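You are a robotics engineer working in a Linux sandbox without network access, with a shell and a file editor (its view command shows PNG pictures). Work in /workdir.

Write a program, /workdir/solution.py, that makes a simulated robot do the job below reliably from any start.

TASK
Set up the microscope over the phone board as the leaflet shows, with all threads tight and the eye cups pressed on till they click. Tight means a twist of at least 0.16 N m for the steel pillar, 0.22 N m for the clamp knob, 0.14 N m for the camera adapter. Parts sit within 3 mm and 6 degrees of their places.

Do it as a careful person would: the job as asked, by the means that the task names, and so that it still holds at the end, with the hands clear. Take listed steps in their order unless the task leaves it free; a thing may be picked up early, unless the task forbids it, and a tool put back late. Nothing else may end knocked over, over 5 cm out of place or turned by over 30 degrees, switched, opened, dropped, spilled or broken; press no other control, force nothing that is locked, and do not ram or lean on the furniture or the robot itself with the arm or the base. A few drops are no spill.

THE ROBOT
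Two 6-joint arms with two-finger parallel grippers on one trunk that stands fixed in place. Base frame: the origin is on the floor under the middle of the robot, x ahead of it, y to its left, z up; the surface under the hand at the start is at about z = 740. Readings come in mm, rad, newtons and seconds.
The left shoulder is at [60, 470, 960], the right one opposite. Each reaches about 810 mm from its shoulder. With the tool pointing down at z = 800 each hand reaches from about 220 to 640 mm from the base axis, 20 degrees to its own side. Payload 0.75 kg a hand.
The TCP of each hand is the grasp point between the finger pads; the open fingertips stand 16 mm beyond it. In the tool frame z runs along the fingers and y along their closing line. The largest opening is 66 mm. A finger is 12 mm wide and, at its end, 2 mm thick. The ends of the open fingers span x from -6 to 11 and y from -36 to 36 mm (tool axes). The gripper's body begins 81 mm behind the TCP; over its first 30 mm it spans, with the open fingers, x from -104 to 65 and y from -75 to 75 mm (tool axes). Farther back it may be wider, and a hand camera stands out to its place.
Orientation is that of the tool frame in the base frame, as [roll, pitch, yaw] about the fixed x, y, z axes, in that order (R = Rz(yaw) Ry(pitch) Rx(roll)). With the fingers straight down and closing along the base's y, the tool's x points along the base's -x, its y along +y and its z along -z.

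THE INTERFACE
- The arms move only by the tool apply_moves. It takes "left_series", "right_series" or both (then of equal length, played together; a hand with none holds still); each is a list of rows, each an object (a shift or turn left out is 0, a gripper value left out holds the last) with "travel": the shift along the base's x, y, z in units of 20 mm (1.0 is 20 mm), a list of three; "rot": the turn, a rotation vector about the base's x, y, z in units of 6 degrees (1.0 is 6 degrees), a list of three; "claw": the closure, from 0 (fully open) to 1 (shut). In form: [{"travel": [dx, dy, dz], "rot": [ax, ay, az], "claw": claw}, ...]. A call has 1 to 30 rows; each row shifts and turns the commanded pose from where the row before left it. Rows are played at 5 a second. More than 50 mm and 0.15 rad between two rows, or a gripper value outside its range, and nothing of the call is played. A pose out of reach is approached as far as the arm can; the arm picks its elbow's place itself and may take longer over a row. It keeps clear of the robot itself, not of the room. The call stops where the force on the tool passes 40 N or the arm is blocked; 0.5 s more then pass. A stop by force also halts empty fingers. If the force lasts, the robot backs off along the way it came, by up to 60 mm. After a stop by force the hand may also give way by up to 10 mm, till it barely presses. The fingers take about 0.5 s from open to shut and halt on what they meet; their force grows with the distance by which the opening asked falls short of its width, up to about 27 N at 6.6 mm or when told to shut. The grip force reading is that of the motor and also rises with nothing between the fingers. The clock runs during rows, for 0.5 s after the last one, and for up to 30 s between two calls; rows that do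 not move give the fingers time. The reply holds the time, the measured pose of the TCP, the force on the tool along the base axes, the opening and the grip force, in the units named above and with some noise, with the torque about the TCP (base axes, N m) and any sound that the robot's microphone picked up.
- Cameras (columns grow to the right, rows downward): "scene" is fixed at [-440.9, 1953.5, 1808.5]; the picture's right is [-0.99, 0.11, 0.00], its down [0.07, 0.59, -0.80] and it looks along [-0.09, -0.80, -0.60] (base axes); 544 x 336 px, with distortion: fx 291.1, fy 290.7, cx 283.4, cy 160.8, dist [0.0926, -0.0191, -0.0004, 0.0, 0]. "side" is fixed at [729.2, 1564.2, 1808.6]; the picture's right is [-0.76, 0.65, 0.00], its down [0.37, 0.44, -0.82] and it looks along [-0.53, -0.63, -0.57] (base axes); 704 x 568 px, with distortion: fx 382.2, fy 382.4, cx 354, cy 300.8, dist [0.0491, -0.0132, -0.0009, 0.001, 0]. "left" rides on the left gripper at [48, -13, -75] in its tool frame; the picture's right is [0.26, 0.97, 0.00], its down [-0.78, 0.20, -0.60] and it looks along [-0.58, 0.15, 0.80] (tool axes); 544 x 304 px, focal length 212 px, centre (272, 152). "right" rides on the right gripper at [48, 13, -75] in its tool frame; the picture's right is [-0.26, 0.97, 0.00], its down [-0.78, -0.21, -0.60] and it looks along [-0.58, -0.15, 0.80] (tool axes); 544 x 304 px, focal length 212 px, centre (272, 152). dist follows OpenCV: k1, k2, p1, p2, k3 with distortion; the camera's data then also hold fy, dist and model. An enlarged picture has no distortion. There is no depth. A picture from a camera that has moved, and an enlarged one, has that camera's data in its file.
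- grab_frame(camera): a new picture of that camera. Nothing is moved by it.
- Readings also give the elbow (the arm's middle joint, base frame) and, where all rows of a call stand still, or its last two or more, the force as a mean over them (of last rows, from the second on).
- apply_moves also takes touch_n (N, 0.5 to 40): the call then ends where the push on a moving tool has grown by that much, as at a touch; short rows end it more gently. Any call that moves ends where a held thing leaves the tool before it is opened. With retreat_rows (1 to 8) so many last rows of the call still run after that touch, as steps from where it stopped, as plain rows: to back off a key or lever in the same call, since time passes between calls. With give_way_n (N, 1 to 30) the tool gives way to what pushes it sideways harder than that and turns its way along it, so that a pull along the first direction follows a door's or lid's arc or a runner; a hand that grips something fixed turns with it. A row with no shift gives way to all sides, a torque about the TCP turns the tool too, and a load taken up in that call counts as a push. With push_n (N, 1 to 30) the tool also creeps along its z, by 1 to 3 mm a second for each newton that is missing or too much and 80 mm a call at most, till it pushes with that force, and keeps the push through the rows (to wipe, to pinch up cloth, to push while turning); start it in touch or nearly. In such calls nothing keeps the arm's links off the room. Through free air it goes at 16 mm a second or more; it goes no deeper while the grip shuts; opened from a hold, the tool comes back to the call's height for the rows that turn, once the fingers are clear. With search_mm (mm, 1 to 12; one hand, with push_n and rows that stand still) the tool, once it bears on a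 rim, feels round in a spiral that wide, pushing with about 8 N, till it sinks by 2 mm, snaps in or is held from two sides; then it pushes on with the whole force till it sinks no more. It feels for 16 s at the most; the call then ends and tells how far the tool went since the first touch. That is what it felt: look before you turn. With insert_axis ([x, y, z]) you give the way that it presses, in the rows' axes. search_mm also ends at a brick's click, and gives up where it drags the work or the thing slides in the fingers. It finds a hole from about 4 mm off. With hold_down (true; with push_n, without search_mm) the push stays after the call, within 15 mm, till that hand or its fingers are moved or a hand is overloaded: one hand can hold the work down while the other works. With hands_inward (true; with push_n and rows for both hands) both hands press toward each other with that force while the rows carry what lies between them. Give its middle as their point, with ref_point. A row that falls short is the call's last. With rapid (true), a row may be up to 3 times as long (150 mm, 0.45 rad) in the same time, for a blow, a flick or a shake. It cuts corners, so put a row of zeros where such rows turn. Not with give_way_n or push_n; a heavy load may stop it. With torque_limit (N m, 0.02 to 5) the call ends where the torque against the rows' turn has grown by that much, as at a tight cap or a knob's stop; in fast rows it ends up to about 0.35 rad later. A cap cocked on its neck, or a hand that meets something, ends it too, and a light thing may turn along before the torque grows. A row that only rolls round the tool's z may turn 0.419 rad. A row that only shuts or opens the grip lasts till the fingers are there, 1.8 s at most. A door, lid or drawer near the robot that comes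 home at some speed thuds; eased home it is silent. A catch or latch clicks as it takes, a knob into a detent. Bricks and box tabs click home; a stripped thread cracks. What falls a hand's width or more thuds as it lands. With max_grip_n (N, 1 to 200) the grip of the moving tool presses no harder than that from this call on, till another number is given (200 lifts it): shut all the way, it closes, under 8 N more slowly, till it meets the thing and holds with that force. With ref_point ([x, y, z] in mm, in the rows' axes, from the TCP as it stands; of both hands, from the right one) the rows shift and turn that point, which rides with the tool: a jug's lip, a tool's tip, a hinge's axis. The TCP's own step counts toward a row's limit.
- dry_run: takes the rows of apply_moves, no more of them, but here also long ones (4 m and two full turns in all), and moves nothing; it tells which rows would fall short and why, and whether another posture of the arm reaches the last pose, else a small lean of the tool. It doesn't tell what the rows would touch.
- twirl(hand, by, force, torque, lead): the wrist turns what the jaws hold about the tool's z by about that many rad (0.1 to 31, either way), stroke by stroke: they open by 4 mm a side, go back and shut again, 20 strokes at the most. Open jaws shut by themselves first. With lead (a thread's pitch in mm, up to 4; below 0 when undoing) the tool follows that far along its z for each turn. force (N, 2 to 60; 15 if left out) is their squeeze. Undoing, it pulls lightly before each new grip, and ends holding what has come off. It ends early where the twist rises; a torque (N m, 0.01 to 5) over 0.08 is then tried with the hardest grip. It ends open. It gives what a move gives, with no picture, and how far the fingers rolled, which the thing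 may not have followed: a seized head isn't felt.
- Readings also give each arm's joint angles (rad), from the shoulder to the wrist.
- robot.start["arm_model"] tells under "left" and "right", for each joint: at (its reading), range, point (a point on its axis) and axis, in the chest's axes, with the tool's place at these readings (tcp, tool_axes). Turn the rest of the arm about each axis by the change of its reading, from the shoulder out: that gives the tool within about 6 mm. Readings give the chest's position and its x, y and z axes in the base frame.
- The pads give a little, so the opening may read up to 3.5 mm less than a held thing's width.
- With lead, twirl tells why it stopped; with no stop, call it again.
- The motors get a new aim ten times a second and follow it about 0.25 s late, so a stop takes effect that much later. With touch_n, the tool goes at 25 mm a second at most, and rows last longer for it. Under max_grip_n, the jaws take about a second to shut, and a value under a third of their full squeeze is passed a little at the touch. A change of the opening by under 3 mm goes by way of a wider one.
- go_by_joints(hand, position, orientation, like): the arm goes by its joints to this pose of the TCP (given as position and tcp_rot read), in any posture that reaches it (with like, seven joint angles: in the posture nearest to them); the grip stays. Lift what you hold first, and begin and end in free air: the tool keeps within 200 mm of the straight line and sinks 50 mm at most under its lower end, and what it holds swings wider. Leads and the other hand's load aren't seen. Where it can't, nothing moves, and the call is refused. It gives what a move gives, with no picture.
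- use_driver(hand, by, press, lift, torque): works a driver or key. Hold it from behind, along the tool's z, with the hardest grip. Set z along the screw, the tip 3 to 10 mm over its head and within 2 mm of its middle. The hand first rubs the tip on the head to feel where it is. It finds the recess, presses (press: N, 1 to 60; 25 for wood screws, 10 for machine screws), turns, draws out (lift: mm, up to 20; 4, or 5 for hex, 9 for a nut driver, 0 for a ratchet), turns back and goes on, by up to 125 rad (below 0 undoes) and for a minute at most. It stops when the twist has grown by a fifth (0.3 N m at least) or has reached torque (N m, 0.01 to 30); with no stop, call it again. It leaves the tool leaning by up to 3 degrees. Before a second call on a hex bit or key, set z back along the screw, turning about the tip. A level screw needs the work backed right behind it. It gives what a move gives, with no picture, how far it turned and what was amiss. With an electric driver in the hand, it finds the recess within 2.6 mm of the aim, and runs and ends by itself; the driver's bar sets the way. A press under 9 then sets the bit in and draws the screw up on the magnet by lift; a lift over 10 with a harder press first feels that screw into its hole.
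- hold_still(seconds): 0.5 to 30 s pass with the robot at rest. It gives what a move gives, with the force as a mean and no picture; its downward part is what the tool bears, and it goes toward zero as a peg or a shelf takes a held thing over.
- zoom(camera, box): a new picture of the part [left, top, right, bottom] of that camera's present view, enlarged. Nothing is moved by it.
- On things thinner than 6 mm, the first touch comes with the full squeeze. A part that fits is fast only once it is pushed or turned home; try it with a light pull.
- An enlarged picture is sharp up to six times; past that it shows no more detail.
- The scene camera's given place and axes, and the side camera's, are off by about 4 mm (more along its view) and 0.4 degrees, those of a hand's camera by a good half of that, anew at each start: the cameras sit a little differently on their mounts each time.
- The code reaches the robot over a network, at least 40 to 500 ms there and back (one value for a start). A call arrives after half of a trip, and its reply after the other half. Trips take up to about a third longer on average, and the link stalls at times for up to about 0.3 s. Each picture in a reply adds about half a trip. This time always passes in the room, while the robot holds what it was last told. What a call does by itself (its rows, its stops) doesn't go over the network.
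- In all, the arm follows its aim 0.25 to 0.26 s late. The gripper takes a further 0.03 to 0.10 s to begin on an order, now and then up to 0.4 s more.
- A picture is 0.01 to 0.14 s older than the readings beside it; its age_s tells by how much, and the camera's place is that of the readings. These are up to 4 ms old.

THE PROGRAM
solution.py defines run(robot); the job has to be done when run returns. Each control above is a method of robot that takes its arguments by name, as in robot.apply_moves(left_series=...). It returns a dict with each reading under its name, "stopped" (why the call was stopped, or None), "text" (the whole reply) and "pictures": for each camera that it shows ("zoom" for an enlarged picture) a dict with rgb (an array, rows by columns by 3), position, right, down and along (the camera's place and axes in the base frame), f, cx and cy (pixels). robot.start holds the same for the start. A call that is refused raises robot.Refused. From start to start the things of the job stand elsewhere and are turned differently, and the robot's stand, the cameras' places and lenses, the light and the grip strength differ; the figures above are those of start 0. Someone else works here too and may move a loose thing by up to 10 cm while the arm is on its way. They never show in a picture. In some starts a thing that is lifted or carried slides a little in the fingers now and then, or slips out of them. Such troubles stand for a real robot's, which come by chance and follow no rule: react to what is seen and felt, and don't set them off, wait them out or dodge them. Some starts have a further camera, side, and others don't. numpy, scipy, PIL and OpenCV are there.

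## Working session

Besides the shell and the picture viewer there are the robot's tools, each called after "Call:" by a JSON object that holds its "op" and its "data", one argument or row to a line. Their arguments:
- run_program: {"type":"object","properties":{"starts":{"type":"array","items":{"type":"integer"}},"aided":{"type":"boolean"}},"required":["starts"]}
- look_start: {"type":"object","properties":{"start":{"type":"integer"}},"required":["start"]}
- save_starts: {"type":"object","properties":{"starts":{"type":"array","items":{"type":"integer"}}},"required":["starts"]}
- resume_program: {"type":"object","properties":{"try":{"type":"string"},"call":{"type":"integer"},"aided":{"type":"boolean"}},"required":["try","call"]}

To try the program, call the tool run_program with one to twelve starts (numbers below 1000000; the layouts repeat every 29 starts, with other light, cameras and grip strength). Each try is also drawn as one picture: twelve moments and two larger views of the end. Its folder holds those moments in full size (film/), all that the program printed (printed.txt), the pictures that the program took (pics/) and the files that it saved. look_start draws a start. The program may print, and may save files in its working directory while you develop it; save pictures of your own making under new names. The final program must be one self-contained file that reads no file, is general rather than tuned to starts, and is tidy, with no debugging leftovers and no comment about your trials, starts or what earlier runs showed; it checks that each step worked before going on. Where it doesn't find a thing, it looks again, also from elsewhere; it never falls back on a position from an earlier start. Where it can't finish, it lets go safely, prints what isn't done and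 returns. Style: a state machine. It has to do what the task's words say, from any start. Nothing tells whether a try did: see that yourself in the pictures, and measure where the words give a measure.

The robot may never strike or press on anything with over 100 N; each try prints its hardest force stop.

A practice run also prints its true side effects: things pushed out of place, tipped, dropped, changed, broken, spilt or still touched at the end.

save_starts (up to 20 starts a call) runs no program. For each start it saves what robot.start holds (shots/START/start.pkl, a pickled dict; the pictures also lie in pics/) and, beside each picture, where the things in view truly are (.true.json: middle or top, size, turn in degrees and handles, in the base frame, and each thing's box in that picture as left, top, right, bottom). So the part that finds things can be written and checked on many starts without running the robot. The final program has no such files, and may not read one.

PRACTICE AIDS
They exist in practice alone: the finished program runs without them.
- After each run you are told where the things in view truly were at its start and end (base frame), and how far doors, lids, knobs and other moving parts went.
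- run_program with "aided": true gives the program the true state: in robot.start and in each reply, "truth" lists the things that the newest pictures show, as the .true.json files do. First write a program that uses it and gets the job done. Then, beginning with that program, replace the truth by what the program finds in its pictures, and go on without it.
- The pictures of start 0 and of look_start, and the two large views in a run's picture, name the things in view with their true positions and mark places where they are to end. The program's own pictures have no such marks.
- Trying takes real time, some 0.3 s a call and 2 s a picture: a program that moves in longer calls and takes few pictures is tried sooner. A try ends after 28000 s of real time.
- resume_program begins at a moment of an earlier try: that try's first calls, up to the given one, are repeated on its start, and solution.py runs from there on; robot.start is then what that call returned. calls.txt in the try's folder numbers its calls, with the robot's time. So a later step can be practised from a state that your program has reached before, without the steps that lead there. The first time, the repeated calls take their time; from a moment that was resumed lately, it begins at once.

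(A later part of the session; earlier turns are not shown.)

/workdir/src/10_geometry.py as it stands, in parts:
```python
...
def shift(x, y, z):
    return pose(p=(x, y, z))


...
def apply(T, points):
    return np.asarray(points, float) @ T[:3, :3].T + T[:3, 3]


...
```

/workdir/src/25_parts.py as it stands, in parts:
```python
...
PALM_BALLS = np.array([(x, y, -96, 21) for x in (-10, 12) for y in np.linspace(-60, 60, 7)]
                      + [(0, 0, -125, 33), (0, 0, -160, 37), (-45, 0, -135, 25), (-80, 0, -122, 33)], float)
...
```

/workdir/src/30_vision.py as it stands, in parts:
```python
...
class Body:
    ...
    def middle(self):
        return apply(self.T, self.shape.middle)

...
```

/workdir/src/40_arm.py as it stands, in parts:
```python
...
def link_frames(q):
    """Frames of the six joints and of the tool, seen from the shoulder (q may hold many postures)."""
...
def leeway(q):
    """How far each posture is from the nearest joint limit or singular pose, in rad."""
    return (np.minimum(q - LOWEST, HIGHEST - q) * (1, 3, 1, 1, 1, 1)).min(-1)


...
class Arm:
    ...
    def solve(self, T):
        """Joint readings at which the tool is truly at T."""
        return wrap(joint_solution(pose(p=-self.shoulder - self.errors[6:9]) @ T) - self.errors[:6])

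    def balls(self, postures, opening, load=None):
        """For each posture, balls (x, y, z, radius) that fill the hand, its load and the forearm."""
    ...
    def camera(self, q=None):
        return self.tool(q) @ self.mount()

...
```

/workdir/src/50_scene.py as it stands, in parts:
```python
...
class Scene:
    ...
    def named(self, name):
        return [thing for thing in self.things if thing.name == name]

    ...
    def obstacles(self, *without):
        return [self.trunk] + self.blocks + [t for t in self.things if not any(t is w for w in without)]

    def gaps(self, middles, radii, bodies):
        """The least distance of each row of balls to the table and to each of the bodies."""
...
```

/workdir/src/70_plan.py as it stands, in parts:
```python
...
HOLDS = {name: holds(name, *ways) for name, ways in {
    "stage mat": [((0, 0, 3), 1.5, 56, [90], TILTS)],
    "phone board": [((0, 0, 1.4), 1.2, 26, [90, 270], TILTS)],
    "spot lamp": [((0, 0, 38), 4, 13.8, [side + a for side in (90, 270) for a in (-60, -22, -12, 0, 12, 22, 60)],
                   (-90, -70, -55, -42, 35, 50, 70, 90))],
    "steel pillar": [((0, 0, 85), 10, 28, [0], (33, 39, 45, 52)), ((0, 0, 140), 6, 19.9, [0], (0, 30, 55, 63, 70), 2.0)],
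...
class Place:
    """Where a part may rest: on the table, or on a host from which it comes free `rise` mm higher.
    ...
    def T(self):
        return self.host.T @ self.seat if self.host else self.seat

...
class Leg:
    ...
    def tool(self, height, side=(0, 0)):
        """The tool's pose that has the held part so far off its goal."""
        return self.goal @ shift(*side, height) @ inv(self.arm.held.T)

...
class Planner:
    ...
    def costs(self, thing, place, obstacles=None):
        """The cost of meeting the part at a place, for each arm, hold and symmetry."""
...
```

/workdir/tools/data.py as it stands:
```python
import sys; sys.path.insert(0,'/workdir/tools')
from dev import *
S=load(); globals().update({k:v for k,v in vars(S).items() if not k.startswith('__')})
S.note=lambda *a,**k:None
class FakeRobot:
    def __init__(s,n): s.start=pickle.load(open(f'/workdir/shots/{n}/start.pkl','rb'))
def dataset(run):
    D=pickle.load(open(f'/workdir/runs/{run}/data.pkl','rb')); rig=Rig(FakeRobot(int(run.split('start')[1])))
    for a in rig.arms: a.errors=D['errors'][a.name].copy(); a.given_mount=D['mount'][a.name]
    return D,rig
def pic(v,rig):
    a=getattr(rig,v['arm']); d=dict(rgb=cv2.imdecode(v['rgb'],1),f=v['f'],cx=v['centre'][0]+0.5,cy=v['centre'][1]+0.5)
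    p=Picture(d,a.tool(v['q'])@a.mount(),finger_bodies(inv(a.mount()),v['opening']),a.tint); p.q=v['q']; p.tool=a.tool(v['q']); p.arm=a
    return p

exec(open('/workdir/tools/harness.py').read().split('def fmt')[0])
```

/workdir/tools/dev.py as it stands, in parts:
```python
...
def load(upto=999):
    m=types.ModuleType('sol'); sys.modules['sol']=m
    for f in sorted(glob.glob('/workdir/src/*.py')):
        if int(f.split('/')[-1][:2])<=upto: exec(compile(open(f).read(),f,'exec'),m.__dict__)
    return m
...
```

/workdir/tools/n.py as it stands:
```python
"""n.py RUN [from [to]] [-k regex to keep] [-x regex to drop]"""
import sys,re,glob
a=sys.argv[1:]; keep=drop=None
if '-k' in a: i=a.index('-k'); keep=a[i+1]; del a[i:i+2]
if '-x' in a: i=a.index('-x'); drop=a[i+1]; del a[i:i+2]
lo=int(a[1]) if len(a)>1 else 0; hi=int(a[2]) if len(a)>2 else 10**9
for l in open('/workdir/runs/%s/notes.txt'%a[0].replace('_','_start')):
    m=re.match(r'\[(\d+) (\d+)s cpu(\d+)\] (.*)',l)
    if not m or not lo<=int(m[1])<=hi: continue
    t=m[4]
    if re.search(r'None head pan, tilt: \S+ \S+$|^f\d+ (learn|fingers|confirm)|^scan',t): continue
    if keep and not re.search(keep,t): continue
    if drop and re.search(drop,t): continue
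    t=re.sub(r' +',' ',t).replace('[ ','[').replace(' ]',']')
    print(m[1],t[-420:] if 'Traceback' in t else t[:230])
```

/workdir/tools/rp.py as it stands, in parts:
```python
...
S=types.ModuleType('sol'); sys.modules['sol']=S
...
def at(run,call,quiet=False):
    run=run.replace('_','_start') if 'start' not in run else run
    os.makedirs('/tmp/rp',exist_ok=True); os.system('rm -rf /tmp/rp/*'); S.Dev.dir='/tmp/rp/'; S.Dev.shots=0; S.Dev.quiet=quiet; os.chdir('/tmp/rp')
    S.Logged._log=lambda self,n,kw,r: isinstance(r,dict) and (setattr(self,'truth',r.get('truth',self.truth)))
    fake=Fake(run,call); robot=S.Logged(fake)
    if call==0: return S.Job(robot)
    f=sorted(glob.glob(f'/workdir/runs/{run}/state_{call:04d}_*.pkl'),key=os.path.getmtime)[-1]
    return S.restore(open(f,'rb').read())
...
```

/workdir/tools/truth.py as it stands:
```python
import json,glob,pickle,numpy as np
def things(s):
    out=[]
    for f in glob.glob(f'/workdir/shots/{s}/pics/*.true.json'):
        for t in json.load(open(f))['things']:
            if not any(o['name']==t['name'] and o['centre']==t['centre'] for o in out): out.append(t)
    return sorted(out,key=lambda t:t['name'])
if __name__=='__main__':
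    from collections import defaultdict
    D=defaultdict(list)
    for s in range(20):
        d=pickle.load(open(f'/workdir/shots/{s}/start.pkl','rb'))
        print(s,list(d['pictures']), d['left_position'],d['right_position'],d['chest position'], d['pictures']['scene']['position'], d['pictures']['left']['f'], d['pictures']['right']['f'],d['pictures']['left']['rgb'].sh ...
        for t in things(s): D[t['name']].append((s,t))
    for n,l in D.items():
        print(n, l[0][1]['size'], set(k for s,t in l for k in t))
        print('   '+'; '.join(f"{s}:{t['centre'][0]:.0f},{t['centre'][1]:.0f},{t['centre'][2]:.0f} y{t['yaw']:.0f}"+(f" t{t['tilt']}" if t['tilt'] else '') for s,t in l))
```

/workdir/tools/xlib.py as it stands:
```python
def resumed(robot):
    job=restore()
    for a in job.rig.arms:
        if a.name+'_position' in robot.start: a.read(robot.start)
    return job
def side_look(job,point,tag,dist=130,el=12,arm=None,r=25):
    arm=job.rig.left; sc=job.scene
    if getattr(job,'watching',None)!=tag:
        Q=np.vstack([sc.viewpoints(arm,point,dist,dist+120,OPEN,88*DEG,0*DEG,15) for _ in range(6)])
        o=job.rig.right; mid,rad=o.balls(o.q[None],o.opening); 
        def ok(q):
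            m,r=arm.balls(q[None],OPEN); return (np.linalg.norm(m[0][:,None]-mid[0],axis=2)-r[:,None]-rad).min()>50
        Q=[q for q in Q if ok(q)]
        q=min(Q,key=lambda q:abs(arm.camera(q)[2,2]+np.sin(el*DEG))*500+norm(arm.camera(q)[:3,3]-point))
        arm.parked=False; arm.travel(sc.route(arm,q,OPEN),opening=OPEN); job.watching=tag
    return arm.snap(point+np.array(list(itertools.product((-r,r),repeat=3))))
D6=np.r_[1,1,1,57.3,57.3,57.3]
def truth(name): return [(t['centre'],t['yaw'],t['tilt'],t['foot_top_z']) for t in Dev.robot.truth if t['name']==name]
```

View /workdir/runs/034_start0/film.png

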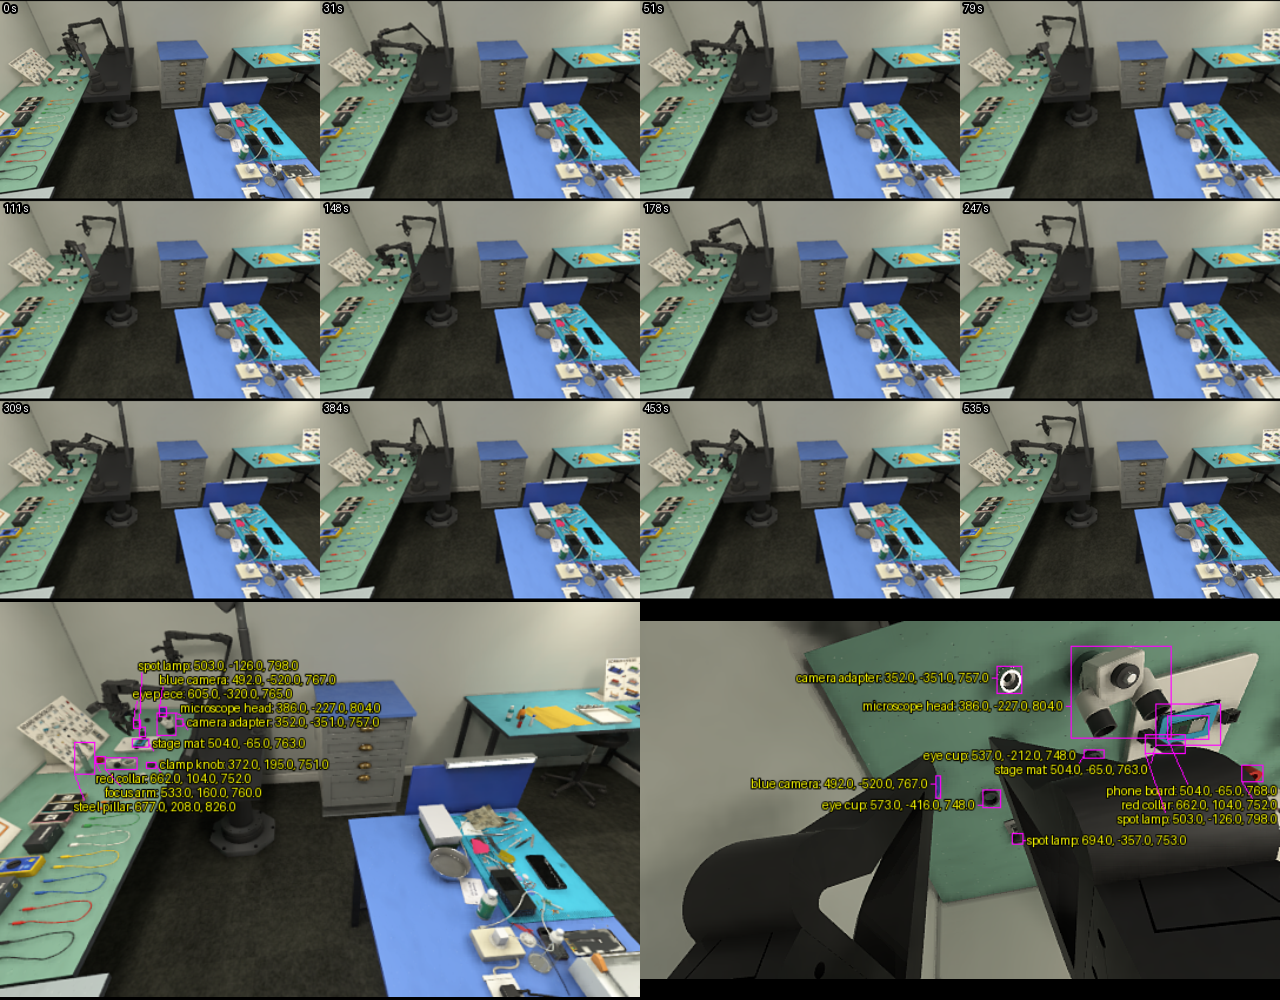

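```bash
cd /workdir; cat tools/rp.py; cat tools/calls.py; python3 tools/calls.py 034_start0 194 198 right | cut -c1-260
```

```text
"""offline replay: from rp import *; job=at('028_start9',392); job.advance() ..."""
import glob,pickle,sys,types,hashlib,re,os
import numpy as np,cv2
from PIL import Image
np.set_printoptions(precision=2,suppress=True,linewidth=170)
S=types.ModuleType('sol'); sys.modules['sol']=S
for f in sorted(glob.glob('/workdir/src/*.py'))+['/workdir/tools/harness.py','/workdir/tools/xlib.py']:
    exec(compile(open(f).read(),f,'exec'),S.__dict__)
def calls(run):
    out=[]
    with open(f'/workdir/runs/{run}/calls.pkl','rb') as f:
        while True:
            try: out.append(pickle.load(f))
            except EOFError: return out
def first(run): return int(re.match(r'\[(\d+)',open(f'/workdir/runs/{run}/notes.txt').readline()).group(1))
def index(run):
    p=f'/workdir/runs/{run}/md5.pkl'
    if not os.path.exists(p):
        pickle.dump({hashlib.md5(np.ascontiguousarray(np.array(Image.open(f).convert('RGB')))).hexdigest():f for f in glob.glob(f'/workdir/runs/{run}/pics/*.png')},open(p,'wb'))
    return pickle.load(open(p,'rb'))
class End(BaseException): pass
class Fake:
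    class Refused(Exception): pass
    def __init__(self,run,at):
        self.C,self.k0,self.ix=calls(run),first(run),index(run); self.k=at-self.k0; self.start=self.reply(0)
    def reply(self,k):
        r=self.C[k][2]
        if isinstance(r,str): raise self.Refused(r)
        r=dict(r); r['pictures']={n:{**p,'rgb':np.array(Image.open(self.ix[p['rgb']]).convert('RGB'))} for n,p in r['pictures'].items() if p['rgb'] in self.ix}
        return r
    def __getattr__(self,name):
        def call(**kw):
            self.k+=1
            if self.k>=len(self.C) or self.C[self.k][0]!=name: raise End(f'call {self.k+self.k0}: {name}')
            return self.reply(self.k)
        return call
def at(run,call,quiet=False):
    run=run.replace('_','_start') if 'start' not in run else run
    os.makedirs('/tmp/rp',exist_ok=True); os.system('rm -rf /tmp/rp/*'); S.Dev.dir='/tmp/rp/'; S.Dev.shots=0; S.Dev.quiet=quiet; os.chdir('/tmp/rp')
    S.Logged._log=lambda self,n,kw,r: isinstance(r,dict) and (setattr(self,'truth',r.get('truth',self.truth)))
    fake=Fake(run,call); robot=S.Logged(fake)
    if call==0: return S.Job(robot)
    f=sorted(glob.glob(f'/workdir/runs/{run}/state_{call:04d}_*.pkl'),key=os.path.getmtime)[-1]
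    return S.restore(open(f,'rb').read())
def notes(x=None):
    for l in open('/tmp/rp/notes.txt'):
        if not (x and re.search(x,l)) and 'head pan' not in l: print(re.sub(r' +',' ',l.rstrip())[:220])
def steps(job,n=1):
    try:
        for _ in range(n): job.advance()
    except End as e: print('END',e)
def mont(files,cols,out='/tmp/m.png'):
    ims=[cv2.imread(f) if isinstance(f,str) else f for f in files]
    H=max(i.shape[0] for i in ims);W=max(i.shape[1] for i in ims); rows=(len(ims)+cols-1)//cols
    M=np.zeros((rows*H,cols*W,3),np.uint8)
    for k,im in enumerate(ims): M[k//cols*H:k//cols*H+im.shape[0],k%cols*W:k%cols*W+im.shape[1]]=im
    cv2.imwrite(out,M)
def show(cols,*ns): mont(['/tmp/rp/f%03d.jpg'%n for n in ns],cols)
"""calls.py RUN first last [arm]: readings of the logged calls"""
import sys; sys.path.insert(0,'/workdir/tools')
from data import *
def calls(run):
    out=[]
    with open(f'/workdir/runs/{run}/calls.pkl','rb') as f:
        while True:
            try: out.append(pickle.load(f))
            except EOFError: return out
if __name__=='__main__':
    C=calls(sys.argv[1]); import re
    first=int(re.match(r'\[(\d+)',open(f'/workdir/runs/{sys.argv[1]}/notes.txt').readline()).group(1))
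    arm=sys.argv[4]
    for k,(n,kw,r) in enumerate(C):
        k+=first
        if int(sys.argv[2])<=k<=int(sys.argv[3]):
            if isinstance(r,str): print(k,n,r[:100]); continue
            if arm+'_position' in r:
                print(k,n[:5],len(kw.get(arm+'_series',[])),'%.1f'%r['time_s'],np.array(r[arm+'_position']),(np.array(r[arm+'_joint angles'])[[0,1,3,4,5,6]]*1000).astype(int),np.array(r[arm+'_wrist_force']),np.array(r[arm+'_moment']),r[arm+'_grip_width'],r[arm+'_grip_force'],r['stopped'] or '')
            else: print(k,n,[(p.get('age_s'),np.array(p['position'])) for p in r['pictures'].values()])
194 go_by 0 324.2 [ 269.7 -282.2  793.7] [  353   202  2630  1571   548 -1934] [0.5 0.9 0.8] [ 0.06 -0.04  0.03] 24.8 0.0 
195 zoom [(0.032, array([ 223.7, -345.5,  837.1]))]
196 apply 4 326.0 [ 272.8 -270.2  778.2] [  405   283  2611  1751   534 -2079] [-1.3 -1.7  1.9] [0.06 0.05 0.01] 24.8 0.0 
197 apply 5 328.2 [ 275.  -260.1  764.5] [  438   358  2587  1876   545 -2187] [ 0.6  0.5 -1.9] [-0.05  0.    0.05] 24.3 0.1 stopped in row 5 (right hand): the force on the tool passed its limit at 43 N (the readings are from after the stop); the commanded pos
198 apply 1 329.6 [ 274.9 -260.9  764.6] [  442   353  2588  1876   536 -2176] [ 2.5  1.3 -2.6] [0.07 0.03 0.02] 24.6 0.0 
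```

```bash
cd /workdir; cat > /tmp/a.py <<'E'
from rp import *
import pickle
def moves(run):
    out=[]
    with open(f'/workdir/runs/{run}/moves.pkl','rb') as f:
        while True:
            try: out.append(pickle.load(f))
            except EOFError: return out
for run,st,ns in (('034_start0',192,[196,197,216,217,232,247]),):
    job=at(run,st); arm=job.rig.right
    for m in moves(run):
        if m['n'] in ns:
            for key in ('goal','q'):
                q=m[key]; T=arm.tool(q)
                mid,rad=arm.balls(q[None],24.8)
                obs=job.scene.obstacles()
                g=job.scene.gaps(mid,rad,obs)[:,0]
                print(m['n'],key,q,T[:3,3],'x',T[:3,0],'z',T[:3,2],np.sort(g)[:3])
            low=np.argsort(mid[0,:,2]-rad)[:1]
            print('   palm',[(S.apply(T,b[:3]).round().tolist(),b[3]) for b in S.PALM_BALLS[[0,6,7,13,14,15,16,17]]],'cam',arm.camera(q)[:3,3], 'wrist',(S.link_frames(q)[4][:3,3]+arm.shoulder).round(),'elbow',(S.link_frames(q)[2][:3,3]+arm.shoulder).round())
for t in job.scene.things: print(t.name,t.middle.round())
E
tools/py /tmp/a.py; python3 tools/n.py 034_18 -k 'TROUBLE|plan|guide|ALIGN' | cut -c1-170; python3 tools/n.py 034_14 -k 'TROUBLE|plan|guide|ALIGN' | cut -c1-170
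```

```text
196 goal [ 0.4   0.28  2.61  1.76  0.54 -2.09] [ 282.64 -271.86  779.49] x [-0.67 -0.56 -0.49] z [ 0.11  0.57 -0.81] [ 5.62 18.14 25.85]
196 q [ 0.4   0.28  2.61  1.76  0.53 -2.08] [ 281.45 -272.76  778.06] x [-0.68 -0.56 -0.48] z [ 0.11  0.57 -0.82] [ 4.32 16.69 24.65]
   palm [([321.0, -358.0, 842.0], np.float64(21.0)), ([234.0, -285.0, 881.0], np.float64(21.0)), ([306.0, -370.0, 831.0], np.float64(21.0)), ([219.0, -297.0, 870.0], np.float64(21.0)), ([268.0, -344.0, 880.0], np.float64(33.0)), ([264.0, -363.0, 909.0], np.float64(37.0)), ([297.0, -324.0, 910.0], np.float64(25.0)), ([322.0, -297.0, 916.0], np.float64(33.0))] cam [ 231.46 -336.71  821.52] wrist [ 257. -386.  940.] elbow [ 190. -414. 1231.]
197 goal [ 0.45  0.37  2.58  1.91  0.55 -2.21] [ 285.2  -258.98  761.22] x [-0.67 -0.56 -0.49] z [ 0.11  0.57 -0.81] [-0.13  4.74 26.22]
197 q [ 0.44  0.36  2.59  1.88  0.54 -2.18] [ 283.15 -262.79  763.84] x [-0.68 -0.56 -0.48] z [ 0.11  0.57 -0.81] [ 2.46  3.97 26.35]
   palm [([323.0, -348.0, 827.0], np.float64(21.0)), ([236.0, -276.0, 866.0], np.float64(21.0)), ([308.0, -360.0, 817.0], np.float64(21.0)), ([221.0, -288.0, 856.0], np.float64(21.0)), ([269.0, -334.0, 866.0], np.float64(33.0)), ([266.0, -354.0, 894.0], np.float64(37.0)), ([299.0, -315.0, 895.0], np.float64(25.0)), ([324.0, -288.0, 902.0], np.float64(33.0))] cam [ 233.29 -327.    807.07] wrist [ 259. -377.  926.] elbow [ 206. -402. 1220.]
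216 goal [0.52 0.37 2.39 0.9  0.5  1.98] [ 281.96 -259.61  757.15] x [0.68 0.7  0.2 ] z [-0.1   0.37 -0.92] [-4.   -2.14  5.56]
216 q [0.5  0.35 2.39 0.87 0.51 2.  ] [ 282.8  -263.65  761.03] x [0.68 0.7  0.2 ] z [-0.1   0.37 -0.93] [-4.32  1.74  3.42]
   palm [([242.0, -269.0, 867.0], np.float64(21.0)), ([329.0, -342.0, 829.0], np.float64(21.0)), ([257.0, -254.0, 872.0], np.float64(21.0)), ([344.0, -327.0, 833.0], np.float64(21.0)), ([295.0, -309.0, 877.0], np.float64(33.0)), ([299.0, -322.0, 909.0], np.float64(37.0)), ([266.0, -345.0, 877.0], np.float64(25.0)), ([240.0, -364.0, 858.0], np.float64(33.0))] cam [ 332.15 -264.69  838.75] wrist [ 301. -337.  945.] elbow [ 199. -393. 1221.]
217 goal [0.52 0.37 2.39 0.9  0.5  1.98] [ 281.96 -259.61  757.15] x [0.68 0.7  0.2 ] z [-0.1   0.37 -0.92] [-4.   -2.14  5.56]
217 q [0.5  0.35 2.39 0.87 0.52 2.  ] [ 281.7  -262.69  761.61] x [0.68 0.7  0.2 ] z [-0.11  0.37 -0.92] [-3.86  2.26  5.11]
   palm [([242.0, -269.0, 868.0], np.float64(21.0)), ([329.0, -342.0, 829.0], np.float64(21.0)), ([257.0, -253.0, 872.0], np.float64(21.0)), ([344.0, -326.0, 833.0], np.float64(21.0)), ([295.0, -309.0, 877.0], np.float64(33.0)), ([299.0, -322.0, 909.0], np.float64(37.0)), ([265.0, -344.0, 877.0], np.float64(25.0)), ([240.0, -364.0, 858.0], np.float64(33.0))] cam [ 331.54 -263.89  839.02] wrist [ 301. -337.  945.] elbow [ 199. -393. 1221.]
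232 goal [ 0.45  0.38  2.57  1.9   0.55 -2.21] [ 285.25 -259.03  761.2 ] x [-0.68 -0.55 -0.49] z [ 0.11  0.58 -0.81] [-0.19  4.72 26.57]
232 q [ 0.43  0.36  2.59  1.88  0.55 -2.2 ] [ 282.69 -264.71  763.43] x [-0.68 -0.55 -0.48] z [ 0.11  0.57 -0.81] [ 2.03  3.64 25.56]
   palm [([322.0, -351.0, 826.0], np.float64(21.0)), ([235.0, -278.0, 866.0], np.float64(21.0)), ([308.0, -363.0, 816.0], np.float64(21.0)), ([220.0, -290.0, 855.0], np.float64(21.0)), ([269.0, -337.0, 865.0], np.float64(33.0)), ([265.0, -357.0, 893.0], np.float64(37.0)), ([298.0, -317.0, 895.0], np.float64(25.0)), ([323.0, -291.0, 901.0], np.float64(33.0))] cam [ 232.82 -329.21  806.21] wrist [ 258. -379.  925.] elbow [ 207. -403. 1220.]
247 goal [ 0.45  0.38  2.57  1.9   0.55 -2.21] [ 285.04 -258.9   761.29] x [-0.68 -0.55 -0.49] z [ 0.11  0.57 -0.81] [-0.09  4.97 26.36]
247 q [ 0.43  0.36  2.59  1.87  0.55 -2.19] [ 283.2  -263.63  763.59] x [-0.68 -0.56 -0.48] z [ 0.11  0.57 -0.81] [ 2.19  4.14 26.22]
   palm [([323.0, -349.0, 827.0], np.float64(21.0)), ([236.0, -277.0, 866.0], np.float64(21.0)), ([308.0, -361.0, 816.0], np.float64(21.0)), ([221.0, -289.0, 855.0], np.float64(21.0)), ([270.0, -335.0, 865.0], np.float64(33.0)), ([266.0, -355.0, 894.0], np.float64(37.0)), ([299.0, -316.0, 895.0], np.float64(25.0)), ([324.0, -289.0, 901.0], np.float64(33.0))] cam [ 233.53 -328.18  806.54] wrist [ 259. -378.  925.] elbow [ 207. -402. 1220.]
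base [520. -58. 757.]
leaflet [810. -29. 871.]
focus arm [532. 167. 761.]
microscope head [ 391. -224.  804.]
steel pillar [676. 218. 826.]
stage mat [505. -59. 763.]
blue camera [ 502. -516.  768.]
lamp holder [ 679. -337.  750.]
eye cup [ 583. -409.  748.]
spot lamp [ 285. -257.  749.]
eye cup [ 543. -207.  748.]
phone board [506. -59. 768.]
board rest [391. 307. 746.]
eyepiece [ 472. -354.  765.]
eyepiece [ 613. -312.  765.]
clamp knob [371. 199. 751.]
brass washer [338. 140. 742.]
red collar [663. 113. 752.]
spot lamp [ 706. -348.  752.]
camera adapter [ 359. -347.  757.]
104 STATE plan None
104 plan stage mat right tilt 12 hold 4 total 5.44 pick 2.66 put 2.55 stop 0 [443.83 -117.57 758.]
143 STATE plan stage mat
143 plan phone board right tilt 22 hold 5 total 7.84 pick 2.38 put 4.68 stop 0 [444.61 -117.43 766.]
167 STATE plan phone board
167 plan spot lamp right tilt -55 hold 22 total 5.57 pick 3.78 put 0.58 stop 0 [444.03 -183.75 758.]
197 STATE plan spot lamp
197 plan spot lamp right tilt -55 hold 8 total 29.76 pick 10.33 put 5.80 stop 78 [444.46 -50.84 758.]
206 TROUBLE take the right arm was stopped: stopped in row 1 (right hand): the force on the tool passed its limit at 40 N (the readings are from after the stop); the comm
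220 STATE plan spot lamp
220 plan spot lamp right tilt -90 hold 16 total 29.16 pick 1.55 put 1.93 stop 156 [284.65 2.63 745.2]
240 STATE plan spot lamp
240 plan spot lamp left tilt 70 hold 54 total 17.53 pick 1.24 put 2.41 stop 64 [444.46 -50.84 758.]
258 TROUBLE hover the spot lamp sits badly in the hand
269 STATE plan spot lamp
269 plan spot lamp left tilt -55 hold 13 total 19.56 pick 3.07 put 2.38 stop 65 [444.48 -52.34 758.]
298 STATE plan spot lamp
298 plan spot lamp right tilt -55 hold 44 total 5.52 pick 3.72 put 0.58 stop 0 [444.87 -51.67 758.]
325 STATE plan spot lamp
325 plan steel pillar right tilt 33 hold 0 total 1.00 pick 0.02 put 0.76 stop 0 [533.73 -117.13 758.]
461 STATE plan steel pillar
461 plan red collar left tilt 0 hold 2 total 9.99 pick 1.28 put 1.29 stop 2 [354. 56. 740.]
482 STATE plan red collar
482 plan red collar right tilt 25 hold 4 total 2.06 pick 1.59 put 0.34 stop 0 [533.31 -119.69 853.3]
520 STATE plan red collar
520 plan focus arm left tilt 0 hold 23 total 6.86 pick 0.31 put 0.27 stop 2 [399.53 64.29 740.]
525 TROUBLE take the focus arm is not where it was
539 STATE plan focus arm
539 plan focus arm left tilt 0 hold 36 total 6.83 pick 0.28 put 0.27 stop 2 [399.53 64.29 740.]
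560 STATE plan focus arm
560 plan focus arm right tilt 22 hold 20 total 0.94 pick 0.41 put 0.43 stop 0 [533.97 -119.54 878.3]
591 STATE plan focus arm
591 plan brass washer left tilt 0 hold 3 total 16.17 pick 3.54 put 2.55 stop 3 [342. 50. 740.]
611 STATE plan brass washer
611 plan brass washer right tilt 22 hold 5 total 4.51 pick 2.52 put 1.21 stop 0 [534.32 -119.56 918.3]
640 STATE plan brass washer
640 plan clamp knob left tilt 0 hold 2 total 9.34 pick 0.74 put 0.55 stop 4 [408. 62. 740.]
662 STATE plan clamp knob
662 plan clamp knob right tilt 45 hold 6 total 2.64 pick 0.73 put 1.50 stop 0 [534.33 -119.43 923.3]
857 STATE plan clamp knob
857 plan microscope head right tilt 22 hold 30 total 0.17 pick 0.03 put 0.04 stop 0 [445.04 -106.71 852.3]
890 STATE plan microscope head
890 plan camera adapter right tilt 15 hold 3 total 3.14 pick 2.22 put 0.87 stop 0 [457.54 -108.98 962.3]
999 STATE plan camera adapter
999 guide right 55.20 12 4 0.63
1013 TROUBLE align there is no free way for the right arm
1018 STATE plan camera adapter
1018 plan blue camera right tilt 25 hold 4 total 1.30 pick 0.87 put 0.30 stop 0 [456.73 -119.97 976.3]
1044 STATE plan blue camera
1044 plan eyepiece right tilt 0 hold 2 total 0.61 pick 0.09 put 0.52 stop 0 [414.05 -88.52 953.43]
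1070 STATE plan eyepiece
1070 plan eyepiece right tilt 15 hold 3 total 1.29 pick 0.56 put 0.68 stop 0 [414.76 -151.22 953.43]
1100 STATE plan eyepiece
1100 plan eye cup right tilt 0 hold 3 total 1.17 pick 0.88 put 0.29 stop 0 [389.58 -151.82 989.48]
1128 STATE plan eye cup
1128 plan eye cup right tilt 12 hold 4 total 1.40 pick 1.05 put 0.32 stop 0 [388.99 -89.06 989.48]
1156 STATE plan eye cup
1156 guide right 30 60 24 4.71
1175 ALIGNED 1.63 [-0.63 -0.6 0.71] [([491.0, -116.0, 898.0], -90.0, 0, [877.0, 918.0])] [([441.0, -116.0, 914.0], -90.0, 0, [850.0, 979.0])]
1175 STATE plan eye cup
104 STATE plan None
104 plan stage mat right tilt 0 hold 3 total 4.86 pick 2.44 put 2.42 stop 0 [450.92 -160.62 758.]
137 STATE plan stage mat
137 plan phone board left tilt 0 hold 3 total 16.09 pick 1.41 put 2.86 stop 11 [282. -4. 740.]
156 STATE plan phone board
156 plan phone board right tilt 0 hold 3 total 6.00 pick 2.35 put 3.64 stop 0 [450.87 -160.3 766.]
202 STATE plan phone board
202 plan spot lamp right tilt -55 hold 22 total 6.48 pick 4.39 put 0.87 stop 0 [451.57 -226.3 758.]
232 STATE plan spot lamp
232 plan spot lamp right tilt 90 hold 55 total 31.28 pick 2.30 put 1.83 stop 113 [294.8 -22.92 745.2]
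253 STATE plan spot lamp
253 plan spot lamp left tilt 70 hold 59 total 24.06 pick 6.17 put 4.60 stop 69 [450.48 -94.44 758.]
297 STATE plan spot lamp
297 plan spot lamp right tilt -55 hold 44 total 4.98 pick 3.37 put 0.39 stop 0 [450.09 -94.41 758.]
324 STATE plan spot lamp
324 plan steel pillar right tilt 33 hold 0 total 0.57 pick 0.08 put 0.26 stop 0 [540.96 -159.76 758.]
469 STATE plan steel pillar
469 plan red collar right tilt 25 hold 4 total 2.17 pick 1.72 put 0.32 stop 0 [539.39 -162.46 853.3]
472 TROUBLE take the red collar is not where it was
487 STATE plan red collar
487 plan red collar right tilt 15 hold 3 total 2.06 pick 1.65 put 0.36 stop 0 [539.39 -162.46 853.3]
522 STATE plan red collar
522 plan focus arm left tilt 0 hold 23 total 6.59 pick 0.24 put 0.26 stop 16 [330. 48.58 740.]
545 STATE plan focus arm
545 plan focus arm right tilt 22 hold 20 total 0.73 pick 0.26 put 0.38 stop 0 [539.74 -162.52 878.3]
561 TROUBLE hover the steel pillar is not where it was
567 TROUBLE hover the steel pillar is not where it was
578 STATE plan focus arm
578 plan focus arm right tilt 22 hold 5 total 0.97 pick 0.44 put 0.44 stop 0 [539.32 -163.08 878.3]
608 STATE plan focus arm
608 plan brass washer left tilt 12 hold 4 total 15.55 pick 3.09 put 2.67 stop 1 [282. -4. 740.]
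628 STATE plan brass washer
628 plan brass washer right tilt 12 hold 4 total 3.70 pick 2.11 put 1.36 stop 0 [539.95 -162.64 918.3]
658 STATE plan brass washer
658 plan clamp knob right tilt 45 hold 6 total 3.25 pick 1.74 put 1.10 stop 0 [540.01 -162.48 923.3]
858 STATE plan clamp knob
858 plan microscope head right tilt 12 hold 36 total 0.31 pick 0.09 put 0.19 stop 0 [451.61 -150.83 852.3]
885 STATE plan microscope head
885 plan camera adapter right tilt 15 hold 3 total 1.12 pick 0.64 put 0.44 stop 0 [463.4 -151.33 962.3]
989 STATE plan camera adapter
989 guide right 55.20 12 4 0.63
989 TROUBLE align there is no free way for the right arm
993 STATE plan camera adapter
993 guide right 55.20 0 5 0.69
993 TROUBLE align there is no free way for the right arm
997 STATE plan camera adapter
997 guide right 55.20 -12 2 2.56
1017 ALIGNED 2.53 [-0.61 0.48 0.12] [([489.0, -169.0, 898.0], -90.0, 0, [878.0, 918.0])] [([440.0, -169.0, 915.0], -91.0, 0, [851.0, 979.0])]
1017 STATE plan camera adapter
1017 guide right 55.20 12 4 0.37
1017 TROUBLE align there is no free way for the right arm
1021 STATE plan camera adapter
1021 plan blue camera right tilt 25 hold 4 total 0.64 pick 0.21 put 0.30 stop 0 [463.07 -165.87 976.3]
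1049 STATE plan blue camera
1049 plan eyepiece right tilt 0 hold 2 total 0.58 pick 0.06 put 0.52 stop 0 [420.22 -132.47 953.43]
1079 STATE plan eyepiece
1079 plan eyepiece right tilt 0 hold 2 total 0.70 pick 0.13 put 0.56 stop 0 [419.65 -194.44 953.43]
1108 STATE plan eyepiece
1108 plan eye cup right tilt 0 hold 3 total 1.20 pick 0.91 put 0.30 stop 0 [394.26 -192.2 989.48]
1138 STATE plan eye cup
1138 plan eye cup right tilt 0 hold 3 total 1.25 pick 0.94 put 0.31 stop 0 [396.7 -129.72 989.48]
1164 STATE plan eye cup
```

```bash
cd /workdir; for r in 034_14 034_18 028_9 028_13 028_14; do echo == $r; python3 tools/n.py $r -k 'hand (focus arm|microscope head|steel pillar)|plan (focus|micro|steel)' | cut -c1-130; done; cat > /tmp/a.py <<'E'
from rp import *
job=at('034_0',331); sc=job.scene
lamp=[t for t in sc.named('spot lamp') if not t.host][0]
print(lamp.T)
c=job.planner.costs(lamp,S.Place(lamp.T)); print(np.sort(c.ravel())[:5])
arm=job.rig.right
H=S.HOLDS['spot lamp']
obs=sc.obstacles(lamp)
for h,hold in enumerate(H):
    T=lamp.T@hold.T
    tools=np.array([T@S.shift(0,0,-45),T,S.shift(0,0,25)@T]); q=arm.solve(tools)
    g=sc.gaps(*arm.balls(q,hold.opening),obs).min(1)
    if S.leeway(q).min()>-0.2 and T[2,2]<0: print(h,hold.tilt,T[:3,2],S.leeway(q),q[1],[(getattr(([None]+obs)[k],'name',k),g[k].round(1)) for k in np.argsort(g)[:2]])
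E
tools/py /tmp/a.py
```

```text
== 034_14
324 plan steel pillar right tilt 33 hold 0 total 0.57 pick 0.08 put 0.26 stop 0 [540.96 -159.76 758.]
334 f113 hand steel pillar 1 0 0.85 [-1.37 0.31 0.38 0.44 0.22 -0.] open 27.40
337 f114 hand steel pillar 1 0 0.77 [1.21 -0.25 -0.14 -0.19 -1.02 0.] open 27.40
469 STATE plan steel pillar
522 plan focus arm left tilt 0 hold 23 total 6.59 pick 0.24 put 0.26 stop 16 [330. 48.58 740.]
537 f135 hand focus arm 1 0 0.84 [0.9 -0.24 0.79 -0.67 -1.6 -0.55] open 35.00
540 f136 hand focus arm 1 0 0.80 [0.1 -0.04 0.04 -0.04 -0.15 -0.06] open 35.00
545 STATE plan focus arm
545 plan focus arm right tilt 22 hold 20 total 0.73 pick 0.26 put 0.38 stop 0 [539.74 -162.52 878.3]
558 f139 hand focus arm 1 0 0.85 [-0.37 -0.12 0.01 0.71 0.02 0.79] open 34.80
561 f140 hand focus arm 1 0 0.82 [-0.18 -0.04 -0.14 0.02 0.18 -0.02] open 34.80
567 f145 hand focus arm 1 0 0.81 [-0.01 -0.01 0. -0. -0.03 0.02] open 34.90
573 f150 hand focus arm 1 0 0.89 [0.26 0.14 0.34 0.19 -0.7 0.18] open 34.90
578 STATE plan focus arm
578 plan focus arm right tilt 22 hold 5 total 0.97 pick 0.44 put 0.44 stop 0 [539.32 -163.08 878.3]
588 f153 hand focus arm 1 0 0.82 [-0.78 0.14 0.18 -0.28 -0.07 -0.05] open 34.60
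591 f154 hand focus arm 1 0 0.76 [-0.18 0.01 -0.13 0.06 0.14 -0.09] open 34.60
608 STATE plan focus arm
858 plan microscope head right tilt 12 hold 36 total 0.31 pick 0.09 put 0.19 stop 0 [451.61 -150.83 852.3]
868 f187 hand microscope head 1 0 0.63 [-0.56 -0.51 0.19 -0.08 0.43 0.28] open 25.20
868 f188 hand microscope head 3 0 0.63 [-0.55 -0.51 0.2 -0.08 0.43 0.28] open 25.20
872 f189 hand microscope head 1 0 0.65 [0.2 -0.27 0.31 -0.02 0.01 0.07] open 25.20
872 f190 hand microscope head 3 0 0.65 [0.2 -0.27 0.32 -0.02 0. 0.08] open 25.20
885 STATE plan microscope head
== 034_18
325 plan steel pillar right tilt 33 hold 0 total 1.00 pick 0.02 put 0.76 stop 0 [533.73 -117.13 758.]
335 f098 hand steel pillar 1 0 0.86 [-1.57 0.02 1.49 0.19 0.05 -0.] open 27.20
338 f099 hand steel pillar 1 0 0.75 [1.21 -0.37 -2.36 -0.34 -0.84 0.] open 27.20
461 STATE plan steel pillar
520 plan focus arm left tilt 0 hold 23 total 6.86 pick 0.31 put 0.27 stop 2 [399.53 64.29 740.]
539 STATE plan focus arm
539 plan focus arm left tilt 0 hold 36 total 6.83 pick 0.28 put 0.27 stop 2 [399.53 64.29 740.]
549 f124 hand focus arm 1 0 0.80 [1.55 0.52 0.16 1.79 -3.5 0.72] open 34.90
552 f125 hand focus arm 1 0 0.84 [1.08 0.2 0.11 0.61 -3.46 0.56] open 34.80
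560 STATE plan focus arm
560 plan focus arm right tilt 22 hold 20 total 0.94 pick 0.41 put 0.43 stop 0 [533.97 -119.54 878.3]
571 f128 hand focus arm 1 0 0.91 [-1.45 -0.48 0.24 0.1 0.87 0.82] open 34.60
574 f129 hand focus arm 1 0 0.89 [1.27 0.35 -0.19 1. -3.7 -0.09] open 34.50
591 STATE plan focus arm
857 plan microscope head right tilt 22 hold 30 total 0.17 pick 0.03 put 0.04 stop 0 [445.04 -106.71 852.3]
870 f167 hand microscope head 1 0 0.73 [-0.34 -1.24 0.1 -0.32 0.16 0.09] open 25.50
873 f168 hand microscope head 1 0 0.75 [-0.03 0.08 0.05 0.05 0.01 -0.] open 25.50
890 STATE plan microscope head
== 028_9
75 plan steel pillar left tilt 33 hold 0 total 6.84 pick 0.05 put 0.02 stop 7 [256. -4. 740.]
85 f062 hand steel pillar 0.88 [-1.83 -0.13 0.66 -0.22 0.46 0.] open 27.20
88 f063 hand steel pillar 0.84 [-0.25 -0.02 0.23 0.04 -0.33 0.] open 27.20
93 STATE plan steel pillar
93 plan steel pillar right tilt 33 hold 0 total 1.25 pick 0.02 put 1.00 stop 0 [541.36 -115.64 758.]
107 f066 hand steel pillar 0.85 [0.03 -0.43 0.14 -0.17 -0.11 0.] open 27.60
109 f067 hand steel pillar 0.82 [0.03 -0.14 -0.15 -0.09 0.09 0.] open 27.60
231 STATE plan steel pillar
276 plan focus arm right tilt 0 hold 36 total 6.50 pick 0.33 put 0.28 stop 40 [516.47 -582.29 740.]
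286 f090 hand focus arm 0.84 [0.2 0.22 0.64 0.77 -1.27 0.83] open 34.60
289 f091 hand focus arm 0.84 [0.03 0.07 0.07 0.11 -0.01 0.17] open 34.60
295 STATE plan focus arm
295 plan focus arm right tilt 22 hold 20 total 0.75 pick 0.20 put 0.46 stop 0 [540.77 -116.87 878.3]
308 f094 hand focus arm 0.87 [-0.98 -0.27 -0.67 0.08 2.46 1.85] open 34.80
310 f095 hand focus arm 0.85 [5.01 1.18 0.24 3.19 -13.79 -1.98] open 34.30
324 f097 hand focus arm 0.86 [0.14 -0.06 0.01 -0.1 -0.22 -0.04] open 34.30
347 STATE plan focus arm
== 028_13
74 plan microscope head right tilt 22 hold 90 total 5.57 pick 0.08 put 0.05 stop 39 [501.78 -215.99 740.] aside for red collar
85 f040 hand microscope head 0.76 [-0.4 0.8 0.16 0.14 0.1 0.26] open 25.20
87 f041 hand microscope head 0.77 [-0.06 -0.08 -0. -0.07 0.02 0.04] open 25.20
92 STATE plan microscope head
111 plan steel pillar right tilt 45 hold 2 total 5.00 pick 0.27 put 4.32 stop 0 [595.65 -62.92 758.]
121 f048 hand steel pillar 0.84 [-0.57 0.58 -0.15 0.55 0.22 -0.] open 27.60
123 f049 hand steel pillar 0.81 [-0.18 -0.04 -0.57 -0.02 -0.02 0.] open 27.60
294 STATE plan steel pillar
== 028_14
[[   0.59    0.08    0.8   670.84]
 [   0.8    -0.03   -0.59 -327.14]
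 [  -0.03    1.     -0.08  755.43]
 [   0.      0.      0.      1.  ]]
[inf inf inf inf inf]
30 -90 [ 0.47  0.71 -0.52] [0.18 0.11 0.07] [-0.05  1.12  1.09  1.31  0.87  2.87] [('focus arm', np.float64(-5.5)), (np.int64(0), np.float64(-4.1))]
71 90 [ 0.47  0.71 -0.52] [0.65 0.29 0.47] [-0.06  1.14  1.04  1.28  0.88 -0.24] [('focus arm', np.float64(-6.5)), (np.int64(0), np.float64(-4.5))]
```

```bash
cd /workdir; for r in 034_start14 034_start18 034_start16 034_start0; do ls -l --time-style=full-iso runs/$r/ | awk '{print $7}' | sort | sed -n '2p;$p' | tr '\n' ' '; tail -1 runs/$r/notes.txt | cut -c1-60; ls runs/$r/pics | grep -c png; done; cat tools/ps.sh tools/plansim.py; df -h /workdir | tail -1; nproc
```

```text
00:00:00.000000000 02:51:37.464304595 [1164 2266s cpu144] STATE finish eye cup
188
00:00:00.000000000 02:46:41.668292119 [1177 2071s cpu134] REPLY go_by_joints None stops so far: 1,
192
00:00:00.000000000 02:22:33.988231058 [585 999s cpu80] STATE finish focus arm
118
00:00:00.000000000 03:05:32.929293842 [333 535s cpu58] REPLY go_by_joints None stops so far: 4, th
96
cd /workdir; (python3 tools/plansim.py 'range(0,10)' > /tmp/p0.txt 2>&1 &  python3 tools/plansim.py 'range(10,20)' > /tmp/p1.txt 2>&1; wait); cat /tmp/p0.txt /tmp/p1.txt
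"""plansim.py LAYOUTS: plans all legs on the true layouts, without the robot"""
import sys; sys.path.insert(0,'/workdir/tools')
from data import *
from truth import things
def world(n,side=0):
    job=Job(FakeRobot(n)); sc=job.scene; out=[]
    for t in things(n):
        if t['name'] not in SHAPES: continue
        name=t['name']; c=np.array(t['centre']); yaw=t['yaw']*DEG+(np.pi/2 if name in('stage mat','phone board','focus arm','microscope head') else 0)
        T=turn_z(yaw)@(LYING[(side+len(out))%2] if name=='spot lamp' else shift(0,0,12*(name=='phone board')))
        T=shift(*(c-apply(T,SHAPES[name].middle))[:2],TABLE)@T; out.append(Thing(name,T))
        if name=='phone board': out.append(Thing('board rest',T@shift(0,0,-12)))
    pts=np.vstack([apply(t.T,t.shape.patches[::5,:3])*(1,1,0)+(0,0,745) for t in out])
    best=[(518,-65),(455,-108),(520,-60),(515,-63),(520,-70),(520,-63),(516,-98),(520,-66),(470,-135),(462,-107),(500,-80),(474,-58),(505,-72),(518,-65),(450,-165),(518,-65),(520,-65),(518,-65),(475,-150),(516,-75)][n]
    sc.base=Thing('base',shift(*best,TABLE)); sc.things=[sc.base,Thing('leaflet',shift(max(best[0]+208,pts[abs(pts[:,1]-best[1]-65)<220,0].max()+20),best[1]+65,TABLE))]+out
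    sc.blocks=[block((-200,best[1]-760,0),(1200,best[1]-557,1600))]
    cells=table_grid(18,(max(best[0]-270,185)+40,best[1]-520),(760,best[1]+480)).reshape(-1,3)
    job.bare=cells[sc.gaps(cells[:,None]+5*UP,0.0,sc.things)[1:].min(0)>36]
    for a in job.rig.arms: a.goal=a.home
    return job
def simulate(job,verbose=False):
    text=[]; last={}
    S.note=lambda *a,**k: last.update(a=a)
    while True:
        try:
            state=job.plan()
            if state=='clear': state=job.clear()
            if state=='plan': continue
        except Trouble as e:
            t=job.step.thing=job.leg.thing; P=job.planner; text.append('FAIL(%s %s src %.0f tgt %.0f)'%(t.name,t.middle[:2].astype(int),P.costs(t,Place(t.T)).min(),P.costs(t,job.place_of(job.step)).min())); job.scene.mount(job.step.thing,job.place_of(job.step).host,job.step.seat); job.step.done=True; continue
        except ValueError: job.scene.things.append(Thing([s for s in job.steps if not s.done][0].name,shift(400,-300,TABLE))); continue
        if state=='finish': return text
        leg=job.leg; a=last['a']; extra=''
        if leg.target.twist:
            leg.arm.held=Grip(leg.thing,leg.hold,inv(leg.hold.T))
            try: leg.goal=leg.target.T@leg.put; s=Screwing(job.hands,leg); extra='/%d'%((s.high-s.low)/DEG)
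            except Trouble: extra='/NONE'
            leg.arm.held=None
        text.append(('*' if 'aside for' in str(a) else '')+'%s:%s%d%s%s'%(leg.thing.name.split()[-1][:4],leg.arm.name[0],leg.hold.tilt,extra,'' if max(a[10],a[12])<5.5 else '(%.0f,%.0f)'%(a[10],a[12])))
        if leg.target.host: job.scene.mount(leg.thing,leg.target.host,leg.target.seat)
        else: leg.thing.T=leg.target.T; job.scene.mount(leg.thing,None,None)
        job.step.done=leg.target.seat is job.step.seat
        if len(text)>60: return text+['LOOP']
if __name__=='__main__':
    for n in eval(sys.argv[1]):
        job=world(n); t=time.time(); text=simulate(job); print(n,job.scene.base.T[:2,3].astype(int),len(text),'%.0fs'%(time.time()-t),' '.join(text),flush=True)
/dev/vda        252G  3.7G   78G   5% /
2
```

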